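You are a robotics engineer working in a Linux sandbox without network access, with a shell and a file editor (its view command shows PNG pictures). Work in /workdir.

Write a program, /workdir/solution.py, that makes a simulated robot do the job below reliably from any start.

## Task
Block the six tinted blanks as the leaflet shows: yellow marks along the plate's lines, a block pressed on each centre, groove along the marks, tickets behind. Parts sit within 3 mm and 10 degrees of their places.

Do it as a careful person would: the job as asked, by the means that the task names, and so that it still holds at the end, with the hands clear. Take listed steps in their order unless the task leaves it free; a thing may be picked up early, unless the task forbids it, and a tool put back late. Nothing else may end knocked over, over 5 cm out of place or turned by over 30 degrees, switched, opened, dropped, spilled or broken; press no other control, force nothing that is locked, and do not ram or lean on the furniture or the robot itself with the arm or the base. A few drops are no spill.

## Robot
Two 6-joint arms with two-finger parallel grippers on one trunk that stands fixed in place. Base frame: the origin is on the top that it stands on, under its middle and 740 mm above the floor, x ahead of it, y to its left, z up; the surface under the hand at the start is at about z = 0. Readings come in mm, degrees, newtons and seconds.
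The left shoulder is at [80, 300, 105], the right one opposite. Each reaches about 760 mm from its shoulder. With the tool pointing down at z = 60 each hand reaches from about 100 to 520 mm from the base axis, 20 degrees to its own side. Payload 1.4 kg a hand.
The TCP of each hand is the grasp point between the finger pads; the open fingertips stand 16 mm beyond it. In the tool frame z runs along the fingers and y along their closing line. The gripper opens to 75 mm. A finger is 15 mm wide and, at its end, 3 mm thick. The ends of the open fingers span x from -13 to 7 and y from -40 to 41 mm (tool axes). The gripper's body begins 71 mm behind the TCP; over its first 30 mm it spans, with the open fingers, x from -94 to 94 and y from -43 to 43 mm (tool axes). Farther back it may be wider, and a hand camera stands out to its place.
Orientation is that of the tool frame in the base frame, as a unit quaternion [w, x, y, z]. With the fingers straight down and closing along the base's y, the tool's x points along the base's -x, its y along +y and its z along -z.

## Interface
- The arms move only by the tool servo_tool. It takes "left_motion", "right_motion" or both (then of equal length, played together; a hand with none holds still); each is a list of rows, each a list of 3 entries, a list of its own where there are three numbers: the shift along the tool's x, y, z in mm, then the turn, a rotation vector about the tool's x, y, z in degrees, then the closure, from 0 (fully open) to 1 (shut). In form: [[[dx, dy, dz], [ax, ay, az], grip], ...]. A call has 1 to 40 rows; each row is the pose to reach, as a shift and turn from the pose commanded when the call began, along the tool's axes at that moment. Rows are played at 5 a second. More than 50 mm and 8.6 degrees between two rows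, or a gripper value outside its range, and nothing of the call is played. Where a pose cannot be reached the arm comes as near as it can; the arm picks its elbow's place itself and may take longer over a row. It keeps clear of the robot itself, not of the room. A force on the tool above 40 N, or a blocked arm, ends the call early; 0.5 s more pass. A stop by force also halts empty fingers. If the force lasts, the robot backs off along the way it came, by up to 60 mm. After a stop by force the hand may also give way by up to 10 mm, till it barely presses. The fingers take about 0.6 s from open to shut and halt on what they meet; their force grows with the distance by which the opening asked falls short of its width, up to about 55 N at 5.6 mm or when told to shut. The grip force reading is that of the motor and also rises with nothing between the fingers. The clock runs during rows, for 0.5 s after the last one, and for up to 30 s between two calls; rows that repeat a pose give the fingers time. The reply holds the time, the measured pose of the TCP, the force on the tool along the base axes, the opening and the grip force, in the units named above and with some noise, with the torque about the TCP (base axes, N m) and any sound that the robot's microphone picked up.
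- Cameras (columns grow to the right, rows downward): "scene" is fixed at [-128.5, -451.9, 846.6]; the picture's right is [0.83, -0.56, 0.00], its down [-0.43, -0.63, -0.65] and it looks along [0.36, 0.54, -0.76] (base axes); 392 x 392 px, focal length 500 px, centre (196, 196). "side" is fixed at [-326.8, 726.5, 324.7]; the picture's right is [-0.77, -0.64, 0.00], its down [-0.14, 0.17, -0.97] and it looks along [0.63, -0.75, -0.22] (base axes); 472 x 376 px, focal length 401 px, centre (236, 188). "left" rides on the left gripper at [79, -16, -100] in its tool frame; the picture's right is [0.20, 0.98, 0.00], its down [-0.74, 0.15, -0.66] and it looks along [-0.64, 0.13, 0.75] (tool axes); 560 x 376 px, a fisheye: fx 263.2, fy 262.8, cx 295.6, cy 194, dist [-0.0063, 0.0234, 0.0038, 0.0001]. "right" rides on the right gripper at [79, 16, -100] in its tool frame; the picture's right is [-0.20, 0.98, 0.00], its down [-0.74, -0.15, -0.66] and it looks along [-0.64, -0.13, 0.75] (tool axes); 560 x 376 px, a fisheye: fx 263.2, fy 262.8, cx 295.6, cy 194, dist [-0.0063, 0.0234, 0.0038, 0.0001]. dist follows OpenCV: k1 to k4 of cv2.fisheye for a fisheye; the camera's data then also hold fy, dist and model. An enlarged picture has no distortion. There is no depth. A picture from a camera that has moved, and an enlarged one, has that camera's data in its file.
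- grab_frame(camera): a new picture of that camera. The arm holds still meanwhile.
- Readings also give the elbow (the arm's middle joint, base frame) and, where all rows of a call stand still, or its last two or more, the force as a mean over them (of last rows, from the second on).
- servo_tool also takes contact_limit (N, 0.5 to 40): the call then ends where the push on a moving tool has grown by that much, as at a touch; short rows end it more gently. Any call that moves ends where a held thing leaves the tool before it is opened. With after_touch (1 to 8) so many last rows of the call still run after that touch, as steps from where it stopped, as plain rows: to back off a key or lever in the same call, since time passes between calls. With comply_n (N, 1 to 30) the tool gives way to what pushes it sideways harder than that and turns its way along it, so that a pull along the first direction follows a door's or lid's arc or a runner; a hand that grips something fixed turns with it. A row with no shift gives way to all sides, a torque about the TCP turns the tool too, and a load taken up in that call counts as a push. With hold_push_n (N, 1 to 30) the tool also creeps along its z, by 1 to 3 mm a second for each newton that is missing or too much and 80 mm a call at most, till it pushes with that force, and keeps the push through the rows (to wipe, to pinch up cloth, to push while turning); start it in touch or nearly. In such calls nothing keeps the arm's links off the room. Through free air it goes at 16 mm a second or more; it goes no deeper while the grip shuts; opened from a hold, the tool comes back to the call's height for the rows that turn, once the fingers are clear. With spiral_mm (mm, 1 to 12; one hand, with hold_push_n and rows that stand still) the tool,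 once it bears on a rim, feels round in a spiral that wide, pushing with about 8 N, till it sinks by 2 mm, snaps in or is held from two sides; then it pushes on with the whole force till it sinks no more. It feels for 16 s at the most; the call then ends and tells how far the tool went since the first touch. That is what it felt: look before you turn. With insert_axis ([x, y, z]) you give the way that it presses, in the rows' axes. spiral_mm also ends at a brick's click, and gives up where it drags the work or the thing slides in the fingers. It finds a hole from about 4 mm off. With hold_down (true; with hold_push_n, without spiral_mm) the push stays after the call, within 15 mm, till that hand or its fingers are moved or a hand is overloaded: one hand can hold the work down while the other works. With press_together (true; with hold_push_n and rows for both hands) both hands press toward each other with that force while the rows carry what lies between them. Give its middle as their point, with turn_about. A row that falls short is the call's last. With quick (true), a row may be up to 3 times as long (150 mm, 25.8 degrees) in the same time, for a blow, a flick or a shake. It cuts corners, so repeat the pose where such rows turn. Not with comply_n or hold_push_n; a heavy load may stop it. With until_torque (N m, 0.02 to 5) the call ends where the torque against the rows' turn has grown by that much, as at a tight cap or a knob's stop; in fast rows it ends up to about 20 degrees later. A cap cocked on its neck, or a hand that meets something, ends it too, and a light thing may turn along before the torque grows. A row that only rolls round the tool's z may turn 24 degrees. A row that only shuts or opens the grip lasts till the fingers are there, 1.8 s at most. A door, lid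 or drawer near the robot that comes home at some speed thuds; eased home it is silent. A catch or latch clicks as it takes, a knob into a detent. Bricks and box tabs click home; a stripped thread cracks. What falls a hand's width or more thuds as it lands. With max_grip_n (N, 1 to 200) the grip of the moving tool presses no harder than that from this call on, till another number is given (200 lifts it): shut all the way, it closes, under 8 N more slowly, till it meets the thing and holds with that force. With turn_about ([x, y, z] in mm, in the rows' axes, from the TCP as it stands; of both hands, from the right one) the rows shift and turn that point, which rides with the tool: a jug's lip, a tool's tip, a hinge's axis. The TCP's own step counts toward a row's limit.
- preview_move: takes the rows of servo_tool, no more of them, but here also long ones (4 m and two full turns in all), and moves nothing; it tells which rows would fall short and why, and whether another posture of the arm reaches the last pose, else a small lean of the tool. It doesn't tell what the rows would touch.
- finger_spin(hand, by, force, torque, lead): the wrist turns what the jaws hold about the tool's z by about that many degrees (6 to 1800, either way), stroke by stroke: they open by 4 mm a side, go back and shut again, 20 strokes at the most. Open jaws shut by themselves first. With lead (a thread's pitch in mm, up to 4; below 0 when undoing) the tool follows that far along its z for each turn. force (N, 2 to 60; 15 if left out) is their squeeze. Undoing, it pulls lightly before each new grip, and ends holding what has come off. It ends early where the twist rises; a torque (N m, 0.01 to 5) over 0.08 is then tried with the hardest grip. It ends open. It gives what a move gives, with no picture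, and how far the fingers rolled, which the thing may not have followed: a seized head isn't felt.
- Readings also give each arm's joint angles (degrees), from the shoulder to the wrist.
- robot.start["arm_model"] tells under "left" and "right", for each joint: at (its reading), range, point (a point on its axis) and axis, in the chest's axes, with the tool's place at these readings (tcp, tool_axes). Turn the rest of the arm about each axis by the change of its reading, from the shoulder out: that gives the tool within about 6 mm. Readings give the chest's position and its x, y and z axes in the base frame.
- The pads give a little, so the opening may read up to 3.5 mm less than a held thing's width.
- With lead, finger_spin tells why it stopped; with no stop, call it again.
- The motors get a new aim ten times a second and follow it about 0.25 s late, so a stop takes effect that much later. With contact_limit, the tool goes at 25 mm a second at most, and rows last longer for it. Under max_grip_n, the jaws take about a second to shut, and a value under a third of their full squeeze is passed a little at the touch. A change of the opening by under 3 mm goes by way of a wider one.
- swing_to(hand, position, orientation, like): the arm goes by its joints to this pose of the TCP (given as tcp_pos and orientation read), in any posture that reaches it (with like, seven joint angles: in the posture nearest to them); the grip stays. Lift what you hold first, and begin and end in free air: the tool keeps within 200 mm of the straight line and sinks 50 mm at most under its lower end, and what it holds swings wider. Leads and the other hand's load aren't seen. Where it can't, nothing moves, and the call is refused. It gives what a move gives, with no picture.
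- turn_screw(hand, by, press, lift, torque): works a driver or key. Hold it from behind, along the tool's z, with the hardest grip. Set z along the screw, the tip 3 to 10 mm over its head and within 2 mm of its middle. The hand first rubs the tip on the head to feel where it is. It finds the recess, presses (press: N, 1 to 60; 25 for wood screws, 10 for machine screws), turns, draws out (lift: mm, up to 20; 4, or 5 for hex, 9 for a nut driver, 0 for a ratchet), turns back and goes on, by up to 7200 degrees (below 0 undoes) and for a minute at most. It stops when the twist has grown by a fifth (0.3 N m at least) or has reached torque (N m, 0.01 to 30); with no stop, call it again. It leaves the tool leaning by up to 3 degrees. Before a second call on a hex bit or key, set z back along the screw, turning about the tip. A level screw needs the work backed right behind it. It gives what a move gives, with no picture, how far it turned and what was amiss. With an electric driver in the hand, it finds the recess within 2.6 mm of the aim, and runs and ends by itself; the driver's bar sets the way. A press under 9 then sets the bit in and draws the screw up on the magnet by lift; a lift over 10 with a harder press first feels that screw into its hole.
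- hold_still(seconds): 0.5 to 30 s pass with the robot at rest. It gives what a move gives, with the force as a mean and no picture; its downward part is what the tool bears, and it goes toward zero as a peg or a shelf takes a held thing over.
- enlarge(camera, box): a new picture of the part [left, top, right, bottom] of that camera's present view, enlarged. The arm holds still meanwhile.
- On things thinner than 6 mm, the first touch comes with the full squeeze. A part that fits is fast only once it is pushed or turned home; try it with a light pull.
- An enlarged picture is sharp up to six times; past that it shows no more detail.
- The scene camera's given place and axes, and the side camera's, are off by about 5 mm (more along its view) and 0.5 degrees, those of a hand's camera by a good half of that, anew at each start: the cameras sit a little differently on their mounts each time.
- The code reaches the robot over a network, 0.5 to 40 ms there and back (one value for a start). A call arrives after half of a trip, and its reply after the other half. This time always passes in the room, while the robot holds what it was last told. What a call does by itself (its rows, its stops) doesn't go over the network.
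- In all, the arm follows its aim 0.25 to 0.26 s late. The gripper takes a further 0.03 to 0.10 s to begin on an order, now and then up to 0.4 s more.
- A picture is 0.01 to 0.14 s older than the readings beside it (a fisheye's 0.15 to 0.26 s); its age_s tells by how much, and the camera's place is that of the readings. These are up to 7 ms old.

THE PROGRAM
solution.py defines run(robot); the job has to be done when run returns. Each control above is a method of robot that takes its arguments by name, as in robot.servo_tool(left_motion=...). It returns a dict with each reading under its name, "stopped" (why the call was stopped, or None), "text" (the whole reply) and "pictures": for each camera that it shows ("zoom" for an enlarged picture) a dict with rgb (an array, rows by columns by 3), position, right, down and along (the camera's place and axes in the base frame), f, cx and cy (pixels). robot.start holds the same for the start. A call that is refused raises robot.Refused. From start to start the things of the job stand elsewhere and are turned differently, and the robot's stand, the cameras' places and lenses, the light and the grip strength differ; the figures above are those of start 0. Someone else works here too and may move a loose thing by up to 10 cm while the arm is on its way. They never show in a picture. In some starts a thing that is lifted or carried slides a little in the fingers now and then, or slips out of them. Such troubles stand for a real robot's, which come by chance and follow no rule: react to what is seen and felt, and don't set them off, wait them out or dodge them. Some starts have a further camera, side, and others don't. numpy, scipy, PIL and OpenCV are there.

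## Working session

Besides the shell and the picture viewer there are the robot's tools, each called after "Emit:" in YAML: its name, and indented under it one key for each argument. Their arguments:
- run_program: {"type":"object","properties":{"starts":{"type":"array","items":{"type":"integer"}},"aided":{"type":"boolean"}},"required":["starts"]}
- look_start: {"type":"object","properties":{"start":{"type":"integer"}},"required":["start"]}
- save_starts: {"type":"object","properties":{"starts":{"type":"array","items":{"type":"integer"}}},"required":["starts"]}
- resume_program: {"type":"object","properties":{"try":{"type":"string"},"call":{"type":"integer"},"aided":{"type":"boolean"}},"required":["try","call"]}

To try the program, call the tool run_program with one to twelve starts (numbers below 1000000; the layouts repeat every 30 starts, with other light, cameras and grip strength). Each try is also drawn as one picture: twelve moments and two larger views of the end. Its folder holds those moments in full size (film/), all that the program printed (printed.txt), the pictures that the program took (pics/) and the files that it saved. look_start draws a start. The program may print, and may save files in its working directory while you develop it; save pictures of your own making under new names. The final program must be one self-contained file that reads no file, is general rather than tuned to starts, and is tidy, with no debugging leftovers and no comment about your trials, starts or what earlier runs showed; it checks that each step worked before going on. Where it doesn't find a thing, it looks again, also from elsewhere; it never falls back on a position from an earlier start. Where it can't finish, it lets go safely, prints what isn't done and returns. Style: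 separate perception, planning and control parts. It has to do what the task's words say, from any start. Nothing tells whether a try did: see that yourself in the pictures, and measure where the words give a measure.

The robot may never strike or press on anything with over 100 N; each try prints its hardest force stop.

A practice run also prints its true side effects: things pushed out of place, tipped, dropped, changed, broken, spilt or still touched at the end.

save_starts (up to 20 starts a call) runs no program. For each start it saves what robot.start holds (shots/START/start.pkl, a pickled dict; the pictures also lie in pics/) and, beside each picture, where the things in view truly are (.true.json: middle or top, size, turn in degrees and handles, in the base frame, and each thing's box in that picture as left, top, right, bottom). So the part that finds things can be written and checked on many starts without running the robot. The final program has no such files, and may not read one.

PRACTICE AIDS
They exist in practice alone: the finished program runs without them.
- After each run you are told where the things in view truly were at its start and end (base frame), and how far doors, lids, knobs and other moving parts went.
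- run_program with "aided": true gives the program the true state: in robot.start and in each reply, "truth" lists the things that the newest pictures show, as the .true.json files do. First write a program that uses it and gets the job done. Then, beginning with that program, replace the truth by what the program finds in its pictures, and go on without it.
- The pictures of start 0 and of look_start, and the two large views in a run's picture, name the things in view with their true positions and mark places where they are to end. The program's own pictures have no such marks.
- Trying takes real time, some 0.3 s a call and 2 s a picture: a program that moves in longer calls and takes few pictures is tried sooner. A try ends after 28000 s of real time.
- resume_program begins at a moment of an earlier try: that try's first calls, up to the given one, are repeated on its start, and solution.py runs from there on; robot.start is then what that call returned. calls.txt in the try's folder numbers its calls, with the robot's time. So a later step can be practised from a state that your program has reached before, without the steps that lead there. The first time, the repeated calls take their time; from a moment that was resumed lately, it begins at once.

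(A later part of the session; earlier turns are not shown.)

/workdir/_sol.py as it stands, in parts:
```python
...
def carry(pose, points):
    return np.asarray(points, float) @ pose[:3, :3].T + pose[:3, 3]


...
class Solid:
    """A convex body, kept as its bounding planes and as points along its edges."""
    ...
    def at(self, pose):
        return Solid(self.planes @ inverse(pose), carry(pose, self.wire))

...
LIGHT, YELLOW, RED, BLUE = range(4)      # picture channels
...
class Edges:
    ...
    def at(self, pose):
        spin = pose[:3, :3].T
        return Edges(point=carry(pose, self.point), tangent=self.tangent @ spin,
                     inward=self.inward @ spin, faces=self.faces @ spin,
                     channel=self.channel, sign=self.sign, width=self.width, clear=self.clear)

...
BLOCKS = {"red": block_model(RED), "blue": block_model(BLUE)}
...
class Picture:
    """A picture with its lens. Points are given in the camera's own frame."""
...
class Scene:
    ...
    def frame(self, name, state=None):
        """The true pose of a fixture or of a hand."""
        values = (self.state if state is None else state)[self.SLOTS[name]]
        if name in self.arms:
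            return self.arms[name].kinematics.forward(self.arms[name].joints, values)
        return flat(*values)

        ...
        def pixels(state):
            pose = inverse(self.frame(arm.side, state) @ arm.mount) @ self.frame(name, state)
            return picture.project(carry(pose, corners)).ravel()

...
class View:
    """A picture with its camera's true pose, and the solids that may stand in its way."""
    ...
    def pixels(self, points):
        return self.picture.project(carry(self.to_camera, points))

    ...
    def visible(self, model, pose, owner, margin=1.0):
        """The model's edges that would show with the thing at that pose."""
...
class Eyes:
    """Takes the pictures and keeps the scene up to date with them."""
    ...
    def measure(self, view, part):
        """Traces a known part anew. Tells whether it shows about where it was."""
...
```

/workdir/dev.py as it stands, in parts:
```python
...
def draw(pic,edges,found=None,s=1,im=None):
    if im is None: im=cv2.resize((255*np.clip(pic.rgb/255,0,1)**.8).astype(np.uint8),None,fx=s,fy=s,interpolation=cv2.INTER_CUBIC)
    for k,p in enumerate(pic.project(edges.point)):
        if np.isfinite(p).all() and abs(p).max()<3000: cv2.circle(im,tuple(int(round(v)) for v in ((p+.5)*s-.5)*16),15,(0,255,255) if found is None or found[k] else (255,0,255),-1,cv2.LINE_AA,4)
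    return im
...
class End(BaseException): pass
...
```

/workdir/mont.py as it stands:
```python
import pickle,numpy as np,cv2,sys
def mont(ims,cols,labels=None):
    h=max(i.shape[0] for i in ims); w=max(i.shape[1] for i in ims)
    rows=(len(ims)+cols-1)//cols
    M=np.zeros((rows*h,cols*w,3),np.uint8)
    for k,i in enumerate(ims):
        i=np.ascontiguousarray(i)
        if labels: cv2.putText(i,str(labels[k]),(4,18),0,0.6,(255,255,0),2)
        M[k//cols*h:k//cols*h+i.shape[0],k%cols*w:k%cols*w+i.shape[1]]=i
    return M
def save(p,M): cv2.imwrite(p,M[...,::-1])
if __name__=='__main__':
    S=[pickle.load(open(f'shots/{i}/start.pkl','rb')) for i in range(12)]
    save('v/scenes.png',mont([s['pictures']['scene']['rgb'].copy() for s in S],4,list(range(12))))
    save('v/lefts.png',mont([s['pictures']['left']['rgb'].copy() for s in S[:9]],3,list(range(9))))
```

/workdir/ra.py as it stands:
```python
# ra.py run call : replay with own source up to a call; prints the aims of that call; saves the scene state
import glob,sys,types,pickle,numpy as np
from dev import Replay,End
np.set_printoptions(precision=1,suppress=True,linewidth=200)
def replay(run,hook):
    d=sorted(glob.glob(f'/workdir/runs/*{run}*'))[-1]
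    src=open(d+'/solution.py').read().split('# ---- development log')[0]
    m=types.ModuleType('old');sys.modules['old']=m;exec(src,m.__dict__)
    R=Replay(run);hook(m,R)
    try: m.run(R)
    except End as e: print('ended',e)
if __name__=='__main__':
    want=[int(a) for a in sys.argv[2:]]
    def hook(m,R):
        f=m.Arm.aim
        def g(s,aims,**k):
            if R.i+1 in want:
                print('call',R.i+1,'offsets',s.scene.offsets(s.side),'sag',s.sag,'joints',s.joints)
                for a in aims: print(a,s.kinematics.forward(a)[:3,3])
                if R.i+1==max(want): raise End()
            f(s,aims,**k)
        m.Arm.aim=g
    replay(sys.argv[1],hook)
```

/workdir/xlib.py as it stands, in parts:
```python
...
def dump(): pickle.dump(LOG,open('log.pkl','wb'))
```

View /workdir/v/b1.png

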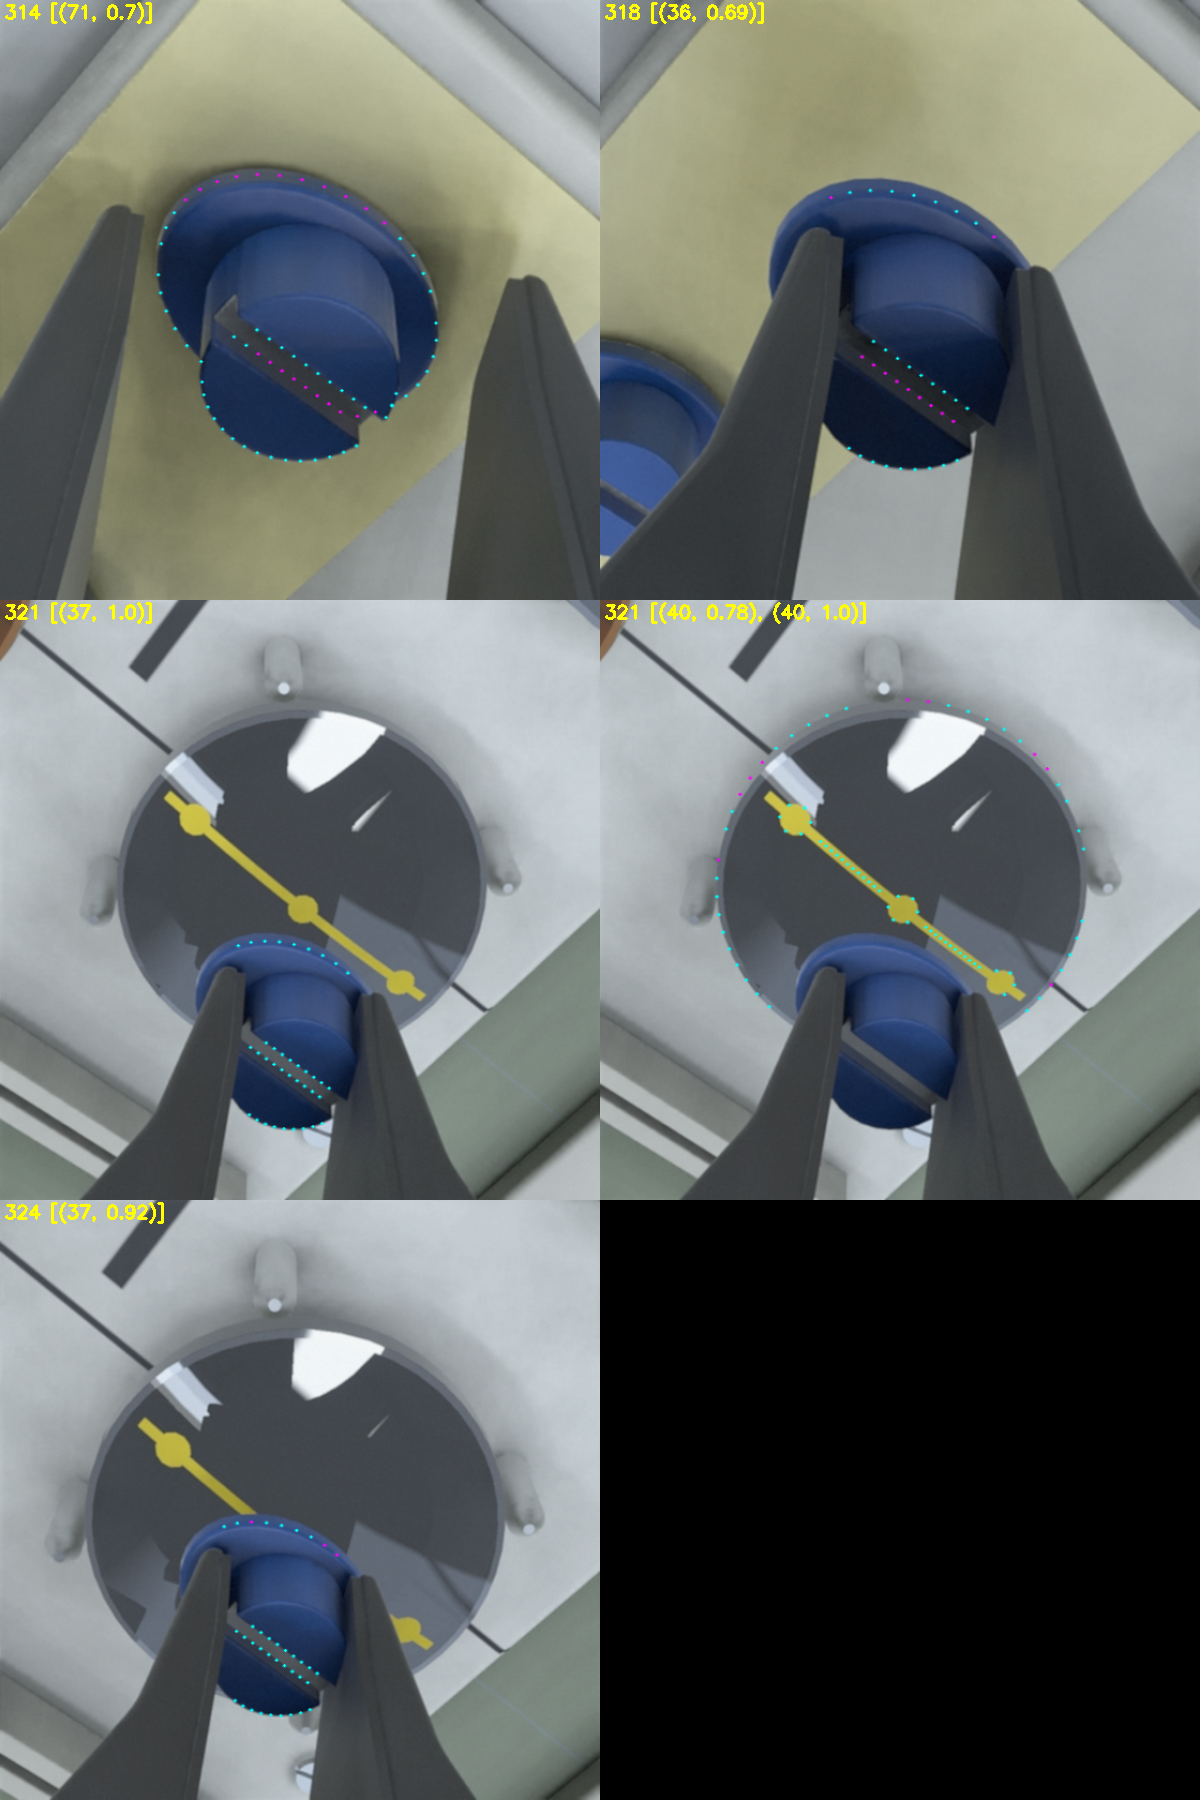

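```bash
cd /workdir && grep -h "block.*held" runs/02[45]_*/log.txt | sed 's/.*block//' | awk '{print}' | paste - - - | cut -c1-200 | head -60; echo; grep " d\[" runs/02[0-5]_*/log.txt | grep -E "miss|held" | cut -c1-170 | head -70
```

```text
 1.00 w13.4 held[-0.5 0.3 11.4]	 1.00 w13.4 held[0.1 0.2 11.2]	 1.00 w13.4 held[-0.6 0.2 13.0]
 1.00 w13.4 held[0.5 0.2 11.5]	 1.00 w13.4 held[1.5 0.1 13.2]	 0.76 w13.4 held[0.5 0.1 12.4]
 1.00 w13.6 held[-0.0 0.4 11.0]	 1.00 w13.6 held[-1.3 0.1 11.7]	 1.00 w13.6 held[-0.2 0.0 11.2]
 0.75 w13.6 held[-0.7 0.1 10.9]	 0.74 w13.6 held[-1.3 0.1 10.8]	 1.00 w13.6 held[0.0 0.3 9.7]
 1.00 w13.3 held[0.2 0.1 11.6]	 1.00 w13.3 held[-1.0 0.1 13.3]	 1.00 w13.3 held[-0.2 0.1 11.8]
 0.93 w13.3 held[0.6 0.1 12.9]	 1.00 w13.3 held[-0.0 0.0 11.3]	 1.00 w13.6 held[-0.7 0.0 10.8]
 0.90 w13.6 held[-0.7 0.2 11.9]	 1.00 w13.6 held[1.0 -0.0 11.3]	 0.85 d[-0.3 -0.3 2.8 -0.0 0.5 -0.5] w13.6 held[2.9 0.0 14.7]
 0.90 w13.6 held[2.0 0.1 15.1]	 1.00 w13.6 held[0.7 -0.1 12.3]	 1.00 w13.6 held[0.9 0.2 12.2]
 1.00 w13.6 held[-0.8 0.1 12.5]	 1.00 w13.6 held[0.5 0.5 12.5]	 0.76 w13.6 held[0.3 0.1 10.8]
 1.00 w13.6 held[-0.6 0.2 9.6]	 1.00 w13.5 held[-1.1 0.2 10.2]	 1.00 w13.5 held[-1.0 0.2 11.8]
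 1.00 w13.5 held[-1.1 0.2 12.2]	 1.00 w13.5 held[0.3 0.2 10.1]	 0.97 w13.5 held[-1.6 0.1 12.4]
 0.88 w13.5 held[-0.4 0.1 10.5]	 0.73 w13.8 held[-2.3 0.2 10.4]	 1.00 w13.2 held[1.9 -0.2 12.9]
 1.00 w13.5 held[-0.4 0.0 11.9]	 1.00 w13.5 held[-1.1 0.0 12.5]	 0.84 w13.5 held[-0.1 -0.1 11.8]
 1.00 w13.5 held[-0.1 -0.3 10.9]	 1.00 w13.5 held[0.6 -0.2 12.8]	 1.00 w13.5 held[0.4 -0.1 11.9]
 1.00 w13.6 held[-1.2 -0.0 11.5]	 0.77 w13.5 held[0.8 -0.2 12.0]	 0.98 d[-0.9 -0.1 3.8 0.2 0.8 -0.4] w13.5 held[1.9 -0.0 13.7]
 0.74 w13.3 held[3.6 -0.3 14.1]	 1.00 w13.5 held[1.4 -0.2 12.7]	 0.95 w13.5 held[-0.3 0.1 11.3]
 1.00 w13.5 held[0.6 0.2 11.1]	 1.00 w13.5 held[-0.3 0.2 11.3]	 0.80 w13.7 held[2.1 0.2 11.8]
 0.78 w13.5 held[0.9 0.0 14.3]	 1.00 w13.6 held[-0.4 0.1 11.8]	 1.00 w13.6 held[0.7 0.1 10.1]
 0.98 w13.6 held[0.4 0.0 11.6]	 1.00 w13.6 held[-1.2 0.0 12.7]	 0.77 w13.6 held[1.3 0.0 11.5]
 1.00 w13.6 held[0.5 -0.1 10.9]	 1.00 w13.3 held[-0.2 0.1 12.1]	 1.00 w13.3 held[0.2 0.1 11.9]
 1.00 w13.3 held[0.1 0.1 11.8]	 1.00 w13.3 held[0.7 0.3 11.8]	 1.00 w13.3 held[-0.3 -0.0 12.6]
 1.00 w13.3 held[0.3 -0.1 10.7]	 0.98 w13.6 held[0.2 0.2 10.9]	 0.98 w13.6 held[-0.3 0.2 12.5]
 1.00 w13.6 held[-1.6 -0.3 11.8]	 0.74 w13.8 held[-1.0 0.0 10.3]	 0.78 w13.6 held[1.0 0.1 12.0]
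 1.00 w13.6 held[-0.3 0.1 12.3]	 1.00 w13.6 held[-1.7 0.0 11.6]	 1.00 w13.4 held[-0.7 0.2 11.6]
 0.92 w13.6 held[-2.2 0.1 11.8]	 0.79 w13.4 held[-0.6 -0.2 12.1]	 1.00 w13.4 held[-1.4 0.0 11.3]
 0.73 w13.4 held[-1.4 0.0 10.6]	 1.00 w13.4 held[-0.3 0.1 11.7]	 1.00 w13.5 held[-0.9 0.1 9.9]
 1.00 w13.4 held[-0.3 0.2 10.6]	 1.00 w13.4 held[0.4 0.1 10.1]	 0.81 w13.4 held[0.7 0.1 10.3]
 1.00 w13.4 held[1.1 -0.2 10.4]	 1.00 w13.4 held[0.1 0.2 12.0]	 1.00 w13.4 held[0.0 0.2 11.2]
 0.97 w13.4 held[-0.5 0.2 12.0]	 0.78 w13.6 held[-2.0 -0.0 10.7]	 0.80 w13.4 held[0.9 -0.0 10.6]
 0.76 w13.4 held[-0.9 0.2 11.5]	 1.00 w13.5 held[1.0 -0.1 11.0]	 0.75 w13.5 held[-0.0 0.3 10.8]
 1.00 w13.5 held[-0.6 0.2 11.9]	 0.69 w13.5 held[-3.3 0.7 13.8]	 0.83 w13.5 held[1.3 0.0 12.2]
 1.00 w13.5 held[0.2 -0.2 12.0]	 1.00 w13.5 held[1.0 0.1 9.9]	 1.00 w13.5 held[-1.2 0.2 10.2]
 1.00 w13.5 held[0.7 0.3 12.6]	 0.74 w13.5 held[-1.5 0.2 12.7]	 1.00 w13.5 held[-0.2 0.1 9.7]
 0.80 w13.5 held[0.7 -0.0 10.2]	 0.93 w13.6 held[0.2 0.2 11.4]	 1.00 w13.6 held[0.3 0.0 10.7]
 1.00 w13.6 held[-0.7 0.1 11.4]	 0.85 d[-0.6 -0.2 2.5 0.2 -0.3 -0.4] w13.6 held[2.7 0.2 12.5]	 0.80 w13.6 held[-0.2 -0.2 11.9]
 0.98 w13.6 held[-1.1 -0.1 12.7]	 1.00 w13.4 held[0.1 0.0 11.3]	 0.76 w13.4 held[0.5 0.2 12.3]
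 0.89 w13.4 held[-0.9 0.1 10.8]	 0.62 w13.4 held[-0.1 0.1 12.4]	 0.91 d[-1.5 0.2 1.7 0.1 -0.7 0.3] w13.4 held[0.1 -0.6 12.3]
 1.00 w13.4 held[-0.4 -0.1 12.4]	 1.00 w13.3 held[0.6 0.0 11.5]	 1.00 w13.5 held[-0.7 0.0 12.9]
 1.00 w13.3 held[0.4 0.1 12.3]	 0.91 w13.3 held[0.6 -0.0 12.1]	 0.93 w13.3 held[1.3 0.0 13.2]
 1.00 w13.3 held[-0.5 -0.3 13.2]	 1.00 w13.5 held[1.3 0.2 10.1]	 1.00 w13.5 held[-0.9 0.3 10.8]
 0.76 w13.5 held[0.0 0.0 11.5]	 0.83 w13.5 held[3.3 0.1 14.2]	 0.83 w13.5 held[2.1 0.1 12.9]
 1.00 w13.5 held[0.9 -0.1 11.7]		

runs/020_start63/log.txt:   #247 al 0.75 blank 0.73 d[-0.0 -0.2 2.5 -1.2 -0.1 0.0] w53.8 held[-1.5 -0.0 10.3]
runs/020_start63/log.txt:   #505 al 0.75 ticket 0.73 d[1.6 0.7 -0.7 -0.4 1.2 0.0] w0.4 held[3.3 -1.0 7.6]
runs/020_start64/log.txt:   #488 al 0.80 ticket 0.93 d[2.1 0.6 -1.0 -0.0 0.7 -0.4] w0.4 held[2.8 -0.6 9.2]
runs/020_start65/log.txt:   #201 al 0.88 blank 0.92 d[-2.2 -0.0 2.9 0.4 1.0 0.2] w53.6 held[-1.2 0.1 9.0]
runs/020_start66/log.txt:   #504 al 0.68 ticket 0.77 d[1.8 -0.1 -0.5 0.0 0.6 -0.1] w0.3 held[-0.9 0.1 7.3]
runs/020_start66/log.txt:   #520 al 0.78 ticket 0.79 d[0.5 0.4 -2.0 -1.0 5.6 -0.8] miss[0.0 1.9 22.2 0.5 4.8 -0.7] F[2 0 1]
runs/020_start66/log.txt:   #551 al 0.76 ticket 0.97 d[-2.1 -0.6 1.9 0.6 -4.3 0.1] miss[-3.6 -3.2 24.4 0.9 -2.8 -0.4] F[-1 -0 -1]
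runs/020_start72/log.txt:   #155 al 0.77 blank 0.83 d[-0.0 1.7 0.7 0.8 1.1 -0.2] w53.8 held[-3.1 0.1 7.5]
runs/020_start74/log.txt:   #123 al 0.92 blank 0.94 d[-0.6 0.1 2.2 0.2 -0.1 -0.1] w53.7 held[0.4 0.1 5.9]
runs/020_start74/log.txt:   #526 al 0.83 ticket 0.59 d[-0.7 -3.6 -2.8 5.5 -1.5 -0.3] miss[0.1 3.6 23.9 1.9 -1.0 -0.2] F[0 0 -1]
runs/020_start74/log.txt:   #538 al 0.80 ticket 0.74 d[-0.7 -2.6 -2.0 5.9 -0.1 -0.2] miss[-1.8 -0.1 21.8 7.8 -1.1 0.1] F[1 0 0]
runs/020_start74/log.txt:   #567 al 0.81 ticket 0.58 d[-3.4 -3.0 -3.0 3.3 -6.6 -0.8] miss[0.1 2.8 25.9 1.7 -4.4 0.0] F[-1 0 -0]
runs/020_start74/log.txt:   #1073 al 0.91 ticket 0.73 d[3.3 0.4 -1.5 -5.4 8.9 -0.4] w0.0 held[9.6 -4.2 9.2]
runs/020_start74/log.txt:   #1079 al 0.86 ticket 0.64 d[6.7 2.4 -2.8 -3.0 6.0 -0.9] miss[1.9 5.6 23.2 -0.8 9.4 -0.4] F[-2 -1 -1]
runs/020_start74/log.txt:   #1090 al 0.84 ticket 0.89 d[5.4 2.4 -1.8 -4.4 -5.1 -1.5] miss[3.2 1.6 23.6 -3.1 5.6 -0.2] F[-1 -1 -1]
runs/020_start74/log.txt:   #1093 al 0.82 ticket 0.67 d[-3.0 2.0 -1.2 -3.6 -9.7 -0.8] miss[-4.2 1.4 21.4 -2.3 -3.1 0.3] F[-2 -2 -1]
runs/020_start74/log.txt:   #1103 al 0.86 ticket 0.58 d[-1.2 1.4 -0.6 -4.2 -0.8 4.0] miss[-2.0 1.0 22.3 -2.2 -3.6 -0.2] F[1 0 1]
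runs/020_start74/log.txt:   #1106 al 0.93 ticket 0.63 d[4.5 1.8 -3.3 -2.3 3.0 -0.9] miss[3.4 1.2 28.6 1.3 3.4 -0.1] F[1 1 3]
runs/020_start74/log.txt:   #1109 al 0.92 ticket 0.86 d[10.9 -2.1 1.5 -5.1 3.7 -1.4] miss[12.1 -1.3 23.7 -0.7 6.1 -0.4] F[2 0 1]
runs/020_start74/log.txt:   #1136 al 0.97 ticket 0.63 d[-0.5 -1.6 1.6 -1.0 -0.2 -0.6] miss[-2.4 4.2 29.4 6.9 -3.0 0.4] F[-2 -1 -0]
runs/020_start74/log.txt:   #1146 al 0.97 ticket 0.65 d[-2.0 -3.0 3.5 -1.8 -0.3 -0.3] miss[-4.2 4.1 33.0 6.5 -3.4 0.3] F[0 -1 0]
runs/020_start74/log.txt:   #1156 al 0.98 ticket 0.72 d[-0.0 2.1 -1.6 -0.3 1.8 -0.1] miss[-1.6 11.9 33.5 8.7 -2.3 0.0] F[-3 -0 -2]
runs/020_start74/log.txt:   #1206 al 0.91 ticket 0.68 d[3.3 2.1 -2.5 -5.1 1.2 -0.2] w0.0 held[4.0 -5.7 12.4]
runs/020_start74/log.txt:   #1222 al 0.88 ticket 0.61 d[1.7 0.9 -1.4 -4.8 3.6 -0.4] miss[0.6 1.5 23.3 -3.1 6.2 -0.2] F[-1 -2 -1]
runs/020_start74/log.txt:   #1242 al 0.84 ticket 0.90 d[3.8 0.0 -0.8 -4.9 2.6 -1.0] miss[3.3 1.5 21.7 -3.2 8.0 -0.4] F[2 1 1]
runs/020_start74/log.txt:   #1249 al 0.84 ticket 0.78 d[-1.7 0.4 -0.4 -4.3 -6.6 -1.0] miss[-2.9 1.8 27.3 -2.2 2.9 -0.0] F[0 1 1]
runs/020_start74/log.txt:   #1253 al 0.86 ticket 0.44 d[0.9 -0.5 0.3 -4.6 1.4 1.3] miss[-1.5 3.1 27.7 -1.8 2.5 -0.5] F[1 0 -0]
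runs/020_start74/log.txt:   #1256 al 0.89 ticket 0.67 d[3.5 2.6 -3.8 -1.9 0.1 -0.9] miss[3.0 0.6 28.4 2.6 0.3 0.0] F[-0 0 2]
runs/020_start74/log.txt:   #1262 al 0.87 ticket 0.79 d[5.7 -0.9 -0.1 -5.8 3.7 -1.2] miss[4.4 0.9 25.2 -1.5 5.7 -0.2] F[1 0 0]
runs/020_start74/log.txt:   #1278 al 0.90 ticket 0.71 d[4.4 -0.2 0.4 -5.6 6.5 -2.4] miss[3.0 1.0 23.9 -1.9 11.9 -0.5] F[-2 -0 -1]
runs/020_start74/log.txt:   #1285 al 0.88 ticket 0.68 d[-2.1 1.3 -0.2 -4.0 -2.2 -3.0] miss[-1.9 4.3 30.5 0.8 10.9 -0.4] F[0 1 0]
runs/020_start74/log.txt:   #1295 al 0.87 ticket 0.67 d[-0.8 1.6 -0.4 -2.9 -6.5 -2.8] miss[-1.0 1.0 30.0 1.4 4.1 -0.3] F[3 1 1]
runs/020_start74/log.txt:   #1305 al 0.89 ticket 0.63 d[-1.5 -0.8 1.6 -4.2 -3.1 -2.7] miss[-2.4 1.2 31.9 0.7 0.9 -0.1] F[-4 -0 -1]
runs/020_start74/log.txt:   #1358 al 0.81 ticket 0.62 d[-6.4 -1.4 -2.4 3.8 -7.6 -1.0] miss[-5.1 0.7 21.6 6.5 -12.2 -1.2] F[3 -1 0]
runs/020_start74/log.txt:   #1366 al 0.81 ticket 0.56 d[5.4 -2.6 -1.7 1.9 8.4 -1.6] miss[-0.7 3.0 32.5 9.0 -13.6 -0.6] F[-0 -1 -0]
runs/020_start74/log.txt:   #1391 al 0.84 ticket 0.53 d[-0.9 0.1 -0.0 6.0 -0.9 -0.5] miss[1.6 -0.0 -0.8 0.2 -0.0 -0.1] F[3 0 1]
runs/020_start84/log.txt:   #72 al 0.85 blank 0.90 d[-0.2 -0.3 1.6 -0.3 0.4 0.1] w53.8 held[1.2 -0.1 7.4]
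runs/020_start84/log.txt:   #226 al 0.75 blank 0.79 d[0.1 1.6 0.5 1.6 -0.7 0.3] w53.8 held[-1.2 0.0 8.9]
runs/020_start86/log.txt:   #189 al 0.87 blank 0.94 d[-0.1 -0.7 2.5 0.4 -0.4 0.2] w53.6 held[0.2 0.1 9.8]
runs/020_start86/log.txt:   #224 al 0.76 blank 0.95 d[0.5 -0.4 1.8 -0.5 -1.2 0.2] w53.6 held[0.7 0.5 12.9]
runs/020_start86/log.txt:   #633 al 0.79 ticket 0.89 d[-1.6 -0.4 -0.7 -0.5 1.4 0.0] miss[-2.8 0.1 24.1 0.0 -1.5 0.2] F[4 -2 1]
runs/020_start88/log.txt:   #331 al 0.83 block 1.00 d[-0.3 -0.2 1.8 -0.4 0.3 0.2] w13.5 held[1.8 0.2 13.4]
runs/024_start100/log.txt:   #459 al 0.72 ticket 0.87 d[2.2 0.8 -1.2 -0.3 1.7 -0.6] w0.2 held[1.2 -1.0 9.7]
runs/024_start100/log.txt:   #491 al 0.75 ticket 0.89 d[3.0 0.7 -1.3 -0.4 1.3 -0.1] w0.5 held[2.0 -0.9 8.2]
runs/024_start100/log.txt:   #494 al 0.88 ticket 0.96 d[-2.4 -0.3 0.9 0.5 -2.7 -0.0] miss[-4.7 -2.9 29.3 0.5 -1.9 0.5] F[-2 -1 1]
runs/024_start101/log.txt:   #157 al 0.94 blank 0.92 d[-0.1 -0.5 1.5 0.2 0.6 -0.1] w53.7 held[-0.7 0.5 5.8]
runs/024_start101/log.txt:   #435 al 0.93 ticket 0.73 d[1.8 0.2 0.5 0.1 1.3 -0.1] miss[1.7 2.7 23.5 1.0 -0.7 -0.0] F[2 0 -0]
runs/024_start104/log.txt:   #516 al 0.76 ticket 0.87 d[1.8 0.5 -1.1 -0.8 3.0 -0.2] w0.4 held[2.3 -1.1 7.9]
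runs/024_start104/log.txt:   #522 al 0.83 ticket 0.95 d[-1.7 -0.1 0.6 0.3 -3.7 0.1] miss[-2.1 1.6 25.9 2.9 0.3 0.2] F[2 2 0]
runs/024_start105/log.txt:   #152 al 0.87 blank 0.84 d[-0.2 -1.8 0.5 0.4 -0.1 -0.1] miss[0.6 0.3 4.8 0.4 -0.2 0.1] F[-4 -4 -1]
runs/024_start105/log.txt:   #371 al 0.71 block 0.85 d[-0.3 -0.3 2.8 -0.0 0.5 -0.5] w13.6 held[2.9 0.0 14.7]
runs/024_start106/log.txt:   #47 al 0.98 blank 0.97 d[1.0 0.4 1.5 -0.2 -0.1 0.4] w53.8 held[-1.8 0.4 6.1]
runs/024_start106/log.txt:   #388 al 0.77 ticket 0.98 d[-1.6 -0.2 -0.2 -0.7 1.2 -0.2] w0.2 held[-0.8 0.3 5.3]
runs/024_start106/log.txt:   #394 al 0.84 ticket 0.99 d[-1.6 -0.5 -0.4 -0.9 1.0 -0.2] miss[-1.1 0.1 23.0 0.3 -2.1 -0.3] F[5 -2 3]
runs/024_start107/log.txt:   #152 al 0.83 blank 0.98 d[0.2 0.2 1.6 0.7 -0.3 0.0] w53.8 held[0.4 0.1 8.4]
runs/024_start107/log.txt:   #631 al 0.80 ticket 0.86 d[1.5 1.0 -0.8 0.8 -2.0 -0.0] miss[0.8 1.3 21.9 1.2 1.3 -0.1] F[4 3 0]
runs/024_start107/log.txt:   #684 al 0.74 ticket 0.94 d[1.5 0.1 -0.3 0.4 -0.7 -0.0] w0.2 held[-1.6 0.2 8.7]
runs/024_start97/log.txt:   #370 al 0.75 block 0.98 d[-0.9 -0.1 3.8 0.2 0.8 -0.4] w13.5 held[1.9 -0.0 13.7]
runs/024_start98/log.txt:   #197 al 0.83 blank 0.95 d[0.2 1.6 1.3 0.6 0.4 -0.2] miss[11.5 -18.2 32.6 -0.9 1.5 0.0] F[-1 1 1]
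runs/024_start98/log.txt:   #397 al 0.85 ticket 0.95 d[1.5 0.3 -0.3 1.0 -0.9 0.0] miss[1.5 1.1 22.1 2.0 1.3 -0.4] F[4 0 1]
runs/024_start99/log.txt:   #211 al 0.63 blank 0.89 d[-1.9 0.1 1.9 -1.8 -0.4 -0.1] w53.6 held[0.7 0.1 3.9]
runs/025_start104/log.txt:   #591 al 0.92 ticket 0.90 d[-1.6 -0.1 0.6 0.3 -3.3 0.2] miss[-2.5 3.3 25.7 3.6 -0.0 0.2] F[1 0 -1]
runs/025_start106/log.txt:   #43 al 0.97 blank 0.97 d[0.5 0.2 1.5 -0.2 -0.2 0.3] w53.8 held[-1.0 0.2 7.3]
runs/025_start106/log.txt:   #436 al 0.87 ticket 0.95 d[1.7 0.2 0.9 -0.5 3.2 -0.1] miss[3.7 3.2 25.2 0.4 0.3 0.2] F[3 -2 -0]
runs/025_start111/log.txt:   #164 al 0.96 blank 0.96 d[-0.1 -0.2 2.0 -0.5 1.0 -0.1] w53.8 held[0.6 0.2 6.5]
runs/025_start111/log.txt:   #469 al 0.78 ticket 0.86 d[1.8 0.5 0.9 -0.0 -0.1 0.1] w0.5 held[0.2 0.5 5.4]
runs/025_start112/log.txt:   #562 al 0.75 ticket 0.73 d[-1.7 -0.3 -1.1 1.0 -3.5 -0.2] miss[-2.0 0.0 0.2 1.0 -4.2 0.0] F[-6 4 -2]
runs/025_start115/log.txt:   #290 al 0.66 block 0.85 d[-0.6 -0.2 2.5 0.2 -0.3 -0.4] w13.6 held[2.7 0.2 12.5]
runs/025_start115/log.txt:   #441 al 0.82 ticket 0.87 d[-2.4 -0.5 -1.4 0.6 -2.5 -0.5] w0.2 held[2.4 -1.0 10.9]
runs/025_start117/log.txt:   #413 al 0.74 block 0.91 d[-1.5 0.2 1.7 0.1 -0.7 0.3] w13.4 held[0.1 -0.6 12.3]
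```

```bash
cd /workdir && mkdir -p hb && cat > hb1.py <<'E'
# collects every measure() of a block (held or standing just before a grasp) from a recorded run
from ra import *
import cv2
run=sys.argv[1];D=[]
def hook(m,R):
    f=m.Eyes.measure
    def g(s,v,part):
        prior=part.local.copy();sup=part.support
        r=f(s,v,part)
        if part.kind=='block':
            p=v.picture
            D.append(dict(call=R.i,colour=part.colour,id=id(part),held=sup in s.scene.arms,side=sup,frame=s.scene.frame(sup),prior=prior,result=part.local.copy(),ok=r,
              img=cv2.imencode('.png',p.rgb.astype(np.uint8))[1],white=p.white,focal=p.focal,centre=p.centre,pose=v.pose,solids=[(('self' if o is part else str(o)),x.planes) for o,x in v.solids if o is part or isinstance(o,str) and o in s.scene.arms]))
        if part.kind=='ticket' and sup in s.scene.arms: raise End()
        return r
    m.Eyes.measure=g
replay(run,hook)
pickle.dump(D,open(f'hb/{run}.pkl','wb'));print(run,len(D))
E
ls runs | grep -E "^025" | grep -v 109 | OMP_NUM_THREADS=1 OPENBLAS_NUM_THREADS=1 xargs -P2 -n1 python3 hb1.py 2>&1 | tail -30; du -sh hb
```

```text
ended 
025_start106 41
Trying again for the front green blank: the left arm stopped: left hand out of reach, approached as far as the arm can
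Trying again for the front green blank: the left arm stopped: left hand out of reach, approached as far as the arm can
Trying again for the front green blank: the left arm stopped: left hand out of reach, approached as far as the arm can
ended 
025_start104 45
ended 
025_start108 46
ended 
025_start110 44
ended 
025_start111 45
Looking again for the block on the back grey blank
Looking again for the block on the back grey blank
Looking again for the block on the back grey blank
ended 
025_start112 46
ended 
025_start113 42
ended 
025_start115 40
ended 
025_start117 43
ended 
025_start119 43
ended 
025_start98 44
170M	hb
```

```bash
cd /workdir && cat > hb2.py <<'E'
from dev import *
import _sol
def load(run):
    D=pickle.load(open(f'hb/{run}.pkl','rb'));seqs=[];cur=None
    for d in D:
        if d['held']:
            if cur is None: cur=[];seqs.append(cur)
            cur.append(d)
        else: cur=None
    return seqs
def mkview(d,part):
    rgb=cv2.imdecode(d['img'],1)
    pic=Picture(dict(rgb=rgb,f=d['focal'][0],fy=d['focal'][1],cx=d['centre'][0]+.5,cy=d['centre'][1]+.5,position=[0,0,0],right=X,down=Y,along=Z),d['white'])
    return View(pic,d['pose'],[(o,Solid(p,None)) for o,p in d['solids'] if o!='self'])
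RUNS=sorted(f[3:-4] for f in glob.glob('hb/*.pkl'))
if __name__=='__main__':
    ims=[];L=[]
    for run in RUNS:
        for s in load(run):
            c=lambda P:carry(P,(0,0,10))
            print(run[9:],s[0]['call'],s[0]['colour'][0],s[0]['side'][0],'tilt',round(180-np.degrees(np.arccos(s[0]['prior'][2,2]))),c(s[0]['prior']).round(1),*[(c(d['result'])-c(s[0]['prior'])).round(1) for d in s][:5])
E
python3 hb2.py
```

```text
104 388 r l tilt 0 [-0.3  0.  12.1] [ 0.1  0.1 -0. ] [ 0.3 -0.1 -0.2] [ 0.4  0.1 -0.3] [ 0.3  0.1 -0.3]
104 418 r l tilt 0 [ 0.4  0.  11.7] [-0.2  0.1  0.2] [-0.3  0.1  0.3] [-0.3  0.1  0.3] [-0.3  0.1  0.3]
104 447 r l tilt 0 [ 0.1  0.  11. ] [0.  0.1 0.7] [-0.   0.1  1. ] [-0.   0.1  1. ] [ 0.1 -0.   1. ]
104 484 b l tilt 0 [ 0.5  0.  11.7] [0.2 0.3 0.1] [0.5 0.1 0.1] [0.5 0.1 0. ] [ 0.5  0.1 -0.1] [0.2 0.1 0.1]
104 520 b l tilt 0 [-0.9  0.  12.2] [ 0.6 -0.   0.4] [0.3 0.2 0.2] [0.1 0.1 0.3]
104 549 b l tilt 0 [ 1.7  0.  11.1] [-1.4 -0.1 -0.4] [-1.3  0.1 -0.3] [-1.4  0.1 -0.3] [-1.   0.  -0.3]
106 209 r l tilt 0 [ 0.2  0.  11.6] [ 0.1  0.2 -0.7] [ 0.3  0.3 -0.8] [ 0.3  0.2 -0.7]
106 233 r l tilt 0 [-0.5  0.  12.6] [ 0.2  0.2 -0.1] [0.1 0.2 0. ] [0.1 0.2 0.1]
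106 257 r l tilt 0 [-1.2  0.  11.8] [-0.4 -0.3  0. ] [-0.2  0.2  0. ] [-0.2  0.2  0.1] [-0.2  0.1  0.1] [-0.2  0.2  0. ]
106 301 b l tilt 1 [-0.8  0.  10. ] [-0.2  0.   0.3] [-0.3  0.1  0.5] [-0.4  0.1  0.6] [-0.4  0.1  0.6]
106 333 b l tilt 0 [ 1.5  0.  12.4] [-0.5  0.1 -0.4] [-0.7  0.1 -0.2] [-0.6  0.2 -0.2]
106 363 b l tilt 0 [-0.2  0.  12.8] [-0.   0.1 -0.5] [-0.2  0.1 -0.4] [-0.1  0.2 -0.4]
108 243 r l tilt 0 [-2.2  0.  11.4] [0.5 0.  0.2] [ 0.6 -0.   0.1] [0.4 0.  0.1] [ 0.5 -0.1  0.2]
108 272 r l tilt 0 [-0.3  0.  11.6] [-0.4  0.2  0.1] [-0.4  0.   0.1] [-0.5 -0.   0.3] [-0.5 -0.   0.4] [-0.6  0.2  0.4]
108 307 r l tilt 0 [-2.9  0.  11.5] [0.7 0.1 0.3] [0.9 0.1 0.1] [0.9 0.1 0.3] [0.5 0.1 0.1] [0.7 0.1 0.3]
108 344 b l tilt 0 [-0.3  0.  12. ] [-0.2 -0.2  0.1] [-0.4  0.   0.3] [-0.5 -0.   0.4] [-0.5 -0.   0.3]
108 384 b l tilt 6 [-0.9  0.  11.2] [-0.5  0.   0.1] [-0.6  0.1  0.1] [-0.5  0.   0.3] [-0.8 -0.1  0.1] [-0.7 -0.2  0.2]
108 428 b r tilt 1 [-1.7  0.  10.8] [ 0.3  0.  -0.2] [ 0.4  0.  -0.4] [ 0.5 -0.1 -0.3]
110 194 r l tilt 0 [-0.2  0.  11.9] [-0.1  0.1 -0.2] [-0.   0.  -0.2] [-0.1  0.  -0.2]
110 219 r l tilt 0 [-0.9  0.   9.7] [0.  0.1 0.2] [-0.   0.   0.2] [-0.1  0.1  0.4] [-0.   0.1  0.3] [-0.   0.1  0.4]
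110 254 r l tilt 0 [-0.   0.  11.2] [-0.3  0.2 -0.5] [ 0.1  0.1 -0.4] [-0.1 -0.5 -0.3] [-0.3 -0.3 -0.3]
110 290 b l tilt 0 [ 0.9  0.  10.7] [-0.5  0.1 -0.7] [-0.5  0.1 -0.5] [-0.5  0.1 -0.5]
110 327 b l tilt 0 [ 1.   0.  10.9] [-0.3  0.1 -0.6] [-0.4  0.2 -0.6] [-0.4  0.2 -0.6] [-0.5  0.2 -0.6] [-0.4  0.1 -0.6]
110 366 b r tilt 0 [ 1.8  0.  10.5] [-0.8 -0.2 -0.1] [-0.7  0.2  0.4] [-1.   0.   0.1] [-0.8 -0.1  0.1] [-0.8 -0.1  0.1]
111 224 r l tilt 0 [ 0.3  0.  12.2] [-0.2  0.2 -0.2] [ 0.   0.2 -0.3] [ 0.1  0.2 -0.4] [ 0.   0.2 -0.4]
111 257 r l tilt 0 [-0.1  0.  11.3] [ 0.1  0.2 -0.1] [ 0.1  0.2 -0. ] [ 0.2  0.2 -0.1] [ 0.1  0.1 -0. ]
111 293 r l tilt 0 [-0.4  0.  12.5] [-0.1  0.2 -0.5] [ 0.1  0.2 -0.7] [ 0.1  0.2 -0.7] [ 0.2  0.1 -0.8] [ 0.6  0.7 -0.9]
111 338 b l tilt 1 [-2.1  0.  11.2] [ 0.1 -0.  -0.5] [ 0.2  0.1 -0.4] [ 0.2  0.2 -0.5]
111 369 b l tilt 0 [ 0.6  0.  10.3] [ 0.2 -0.   0.4] [ 0.  -0.   0.6] [0.1 0.1 0.7] [ 0.2 -0.3  0.7]
111 404 b l tilt 1 [-0.4  0.  12.9] [-0.5  0.2 -1.4] [-0.3  0.3 -1.9] [-0.   0.2 -2.3] [ 0.1  0.2 -2.5]
112 217 r l tilt 0 [ 1.3  0.  10.8] [-0.4 -0.1  0.2] [-0.3 -0.1  0.2] [-0.3 -0.1  0.2] [-0.7 -0.6  0.3] [0.4 0.2 0.5]
112 254 r l tilt 0 [ 0.1  0.  10.7] [-0.2  0.3  0.1] [-0.4 -0.   0.6] [-0.5  0.   0.7] [-0.4  0.   0.6] [-0.4  0.   0.6]
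112 286 r l tilt 0 [-0.7  0.  11.9] [ 0.1  0.2 -0. ] [ 0.4 -0.2  0.3] [ 0.1 -0.   0.1] [0.3 0.1 0.2]
112 318 b l tilt 5 [-2.4  0.  14.7] [-0.9  0.7 -0.9] [-1.   0.7 -0.8] [-0.9  0.8 -0.7]
112 352 b l tilt 19 [ 1.1  0.  11.3] [0.2 0.  1. ] [-0.   0.1  1.1] [ 0.2 -0.1  1.1] [ 0.1 -0.   0.9]
112 388 b r tilt 0 [ 0.3  0.  11.9] [-0.1 -0.2  0.1] [-0.2 -0.2  0.3] [-0.1 -0.1 -0. ] [-0.1 -0.3  0.2] [-0.1 -0.1  0.3]
113 211 r l tilt 0 [ 1.  0. 10.] [ 0.   0.1 -0.1] [ 0.1  0.2 -0.2] [ 0.1  0.1 -0.2]
113 235 r l tilt 1 [-1.5  0.  10.2] [0.3 0.2 0. ] [0.3 0.2 0.2] [0.2 0.1 0.2] [0.2 0.2 0.2] [0.3 0.3 0.3]
113 275 r l tilt 0 [ 0.3  0.  12.4] [0.4 0.3 0.2] [0.3 0.1 0.3] [0.3 0.  0.2] [0.4 0.1 0.3]
113 304 b l tilt 0 [-1.6  0.  13. ] [ 0.1  0.2 -0.3] [ 0.1  0.1 -0.3] [ 0.1  0.1 -0.4] [ 0.2  0.1 -0.3]
113 344 b l tilt 1 [-0.4  0.   9.8] [ 0.2  0.1 -0.1] [0.2 0.1 0. ] [ 0.2  0.1 -0.1] [-0.  -0.  -0.1]
113 372 b l tilt 0 [ 0.9  0.  10.6] [-0.2 -0.  -0.4] [-0.3  0.2 -0.4] [-0.4  0.2 -0.3]
115 212 r l tilt 0 [ 0.  0. 12.] [ 0.2  0.2 -0.7] [ 0.3  0.2 -0.7] [ 0.3  0.1 -0.8]
115 237 r l tilt 0 [ 1.   0.  11.2] [-0.7  0.  -0.4] [-0.6  0.  -0.4] [-0.6  0.  -0.1]
115 261 r l tilt 1 [-0.7  0.  11.4] [0.1 0.1 0. ] [0.1 0.2 0.1] [0.1 0.1 0.1] [0.  0.1 0.2]
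115 290 b l tilt 29 [ 4.5  0.  14.4] [-1.8  0.2 -1.9] [-1.8  0.2 -2.2] [-1.7  0.1 -2.1] [-1.4  0.7 -2.4]
115 324 b r tilt 0 [ 0.1  0.  12.1] [-0.2 -0.2 -0.3] [-0.2 -0.2 -0.2] [-0.2 -0.3 -0.3] [-0.1 -0.1 -0.2] [-0.1 -0.1 -0.3]
115 359 b r tilt 0 [-0.9  0.  12.8] [-0.2 -0.1 -0. ] [-0.1 -0.2  0.1] [-0.2 -0.3  0.1]
117 273 r l tilt 0 [ 0.4  0.  11.4] [-0.2  0.  -0.2] [-0.   0.2 -0.3] [ 0.1  0.2 -0.3]
117 299 r l tilt 0 [ 1.   0.  12.5] [-0.5  0.2 -0.2] [-0.3  0.3  0.2] [-0.   0.1 -0. ] [0.  0.1 0.1]
117 337 r l tilt 0 [-0.7  0.  10.6] [-0.2  0.1  0.2] [-0.2  0.   0.3] [-0.3  0.1  0.3] [-0.3  0.   0.4]
117 372 b l tilt 25 [-0.6  0.  11.9] [0.5 0.1 0.4] [0.5 0.1 0.8] [0.4 0.  0.8] [ 0.2 -0.1  0.7]
117 413 b l tilt 25 [ 2.3  0.  13.2] [-2.1 -0.6 -0.9] [-1.7  0.1 -0.5] [-1.6  0.  -0.5] [-1.4  0.1 -0.7]
117 446 b r tilt 0 [-0.3  0.  12.6] [-0.  -0.1 -0.2] [-0.2 -0.1 -0.3] [-0.1 -0.2 -0.2]
119 251 r l tilt 0 [ 0.5  0.  12.1] [ 0.1  0.  -0.7] [ 0.2  0.1 -0.8] [ 0.3  0.1 -1. ] [ 0.4  0.1 -1.1]
119 281 r l tilt 0 [-0.6  0.  12.7] [-0.1  0.   0.3] [-0.2  0.1  0.4] [-0.1  0.1  0.5] [0.8 0.  0.6]
119 314 r l tilt 0 [ 0.7  0.  12.4] [-0.4  0.1 -0.2] [-0.4 -0.  -0. ] [-0.5  0.  -0.1]
119 353 b l tilt 20 [-0.3  0.  11.8] [ 0.9 -0.   0.2] [ 0.9 -0.   0.4] [ 0.9 -0.   0.3]
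119 378 b l tilt 25 [ 1.1  0.  13.4] [ 0.2  0.  -0.2] [ 0.2 -0.1 -0.2] [ 0.2  0.1 -0.2] [ 0.1 -0.  -0.1] [ 0.1  0.  -0.1]
119 414 b r tilt 0 [ 0.4  0.  13.3] [-0.8 -0.3 -0.1] [-0.8 -0.3 -0.2] [-0.8 -0.3 -0.2] [-0.7 -0.2 -0.3]
98 215 r l tilt 0 [ 1.5  0.  10.7] [-0.2  0.2 -0.7] [-0.1  0.2 -0.9] [-0.   0.2 -0.9]
98 240 r l tilt 0 [-0.4  0.  11. ] [-0.5  0.3 -0.1] [-0.4  0.2 -0.1] [-0.4  0.2 -0.1] [-0.4  0.2 -0.1] [-0.4  0.2 -0.1]
98 272 r l tilt 0 [ 0.1  0.  11.6] [-0.   0.  -0.1] [-0.   0.1  0. ] [-0.   0.   0.1]
98 298 b l tilt 26 [ 3.1  0.  14.5] [ 0.2  0.1 -0.4] [ 0.2  0.  -0.2] [ 0.2  0.1 -0.4] [ 0.1  0.1 -0.3] [ 0.1  0.1 -0.4]
98 357 b l tilt 30 [ 2.1  0.  13.1] [ 0.   0.1 -0.2] [ 0.   0.1 -0.1] [ 0.2  0.1 -0.1] [ 0.1  0.3 -0.1]
98 391 b r tilt 0 [ 0.8  0.  11.8] [ 0.1 -0.1 -0.1] [ 0.2 -0.1  0. ] [ 0.1 -0.1  0. ] [ 0.1  0.1 -0.1]
```

```bash
cd /workdir && cat ra2.py tx.py; python3 tx.py 025_start112 311 317 | cut -c1-900
```

```text
# ra2.py run first last : aims and joints per call
from ra import *
np.set_printoptions(precision=2)
a,b=int(sys.argv[2]),int(sys.argv[3])
def hook(m,R):
    f=m.Arm.aim
    def g(s,aims,**k):
        j=s.joints;p=s.kinematics.forward(j)[:3,3];f(s,aims,**k)
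        if a<=R.i<=b:
            if R.i==a or not hasattr(R,'p'): print('joints',j,'sag',s.sag,'fr',s.friction);R.p=1
            print(R.i,len(aims),'aim',(aims[1] if len(aims)==3 else aims[-1])-j,'moved',s.joints-j,(s.kinematics.forward(s.joints)[:3,3]-p).round(1),s.force.round(0))
        if R.i>b: raise End()
    m.Arm.aim=g
replay(sys.argv[1],hook)
# tx.py run first last : short raw replies
from dev import *
S,C=rec(sys.argv[1])
for i in range(int(sys.argv[2]),int(sys.argv[3])+1):
    n,k,r=C[i-1]
    if n!='servo_tool': continue
    s='left' if 'left_motion' in k else 'right'
    print(i,r['time'],r[s+'_tcp_pos'],r[s+'_joint angles'],r[s+'_grip_width'],r[s+'_gripper_force'],r[s+'_contact_force'],r[s+'_torque'],[ (a,b) for a,b in r.items() if not a.startswith(('left','right','chest')) and a not in('time','text','pictures') and b])
    if len(sys.argv)>4: print(np.array([a+b for a,b,c in k[s+'_motion']])[[0,1,2,-1]])
311 335.7 [165.7, -224.2, 60.6] [71.8, 57.3, 0.0, 36.6, 79.8, 82.3, 109.7] 28.5 0.1 [2.5, -4.7, 0.7] [0.02, 0.02, -0.05] []
312 337.0 [166.6, -226.4, 46.6] [71.7, 55.7, 0.0, 43.1, 74.1, 82.2, 110.0] 28.5 0.0 [2.5, -7.1, 1.1] [0.08, 0.0, -0.03] []
315 338.6 [166.3, -226.9, 49.9] [71.8, 55.6, 0.0, 42.5, 74.5, 82.2, 110.1] 13.5 56.0 [-0.2, 2.2, -0.2] [-0.08, 0.0, -0.06] []
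316 340.4 [166.1, -225.3, 76.6] [71.8, 57.2, 0.0, 33.4, 82.1, 82.2, 110.1] 13.5 55.7 [-1.8, 5.9, -1.7] [-0.06, -0.04, -0.02] []
```

```bash
cd /workdir && cat > hb3.py <<'E'
from hb2 import *
ims=[];L=[]
for run,call in [('112',318),('112',321),('112',324),('112',289),('111',407),('115',293),('119',284),('110',257),('117',416),('104',552),('98',301),('113',347)]:
    d=min((d for s in load('025_start'+run) for d in s),key=lambda d:abs(d['call']-call))
    v=mkview(d,None);m=BLOCKS[d['colour']];P=d['frame']@d['result']
    e=v.visible(m,P,'self').at(v.to_camera@P)
    px=v.pixels(carry(P,m.edges.point));c=(px.min(0)+px.max(0))/2;h=int(np.ptp(px,axis=0).max()/2+15)
    im=draw(v.picture,e)
    ch=v.picture.channels[RED if d['colour']=='red' else BLUE]
    g=cv2.cvtColor((np.clip(ch*2.5+.5,0,1)*255).astype(np.uint8),cv2.COLOR_GRAY2RGB)
    for x in (im,g):
        ims.append(cv2.resize(cv2.getRectSubPix(x,(2*h,2*h),tuple(c)),(330,330),interpolation=cv2.INTER_CUBIC));L.append(f"{run} {d['call']}")
save('v/b1.png',mont(ims,6,L))
E
python3 hb3.py
```

```text
(no output)
```

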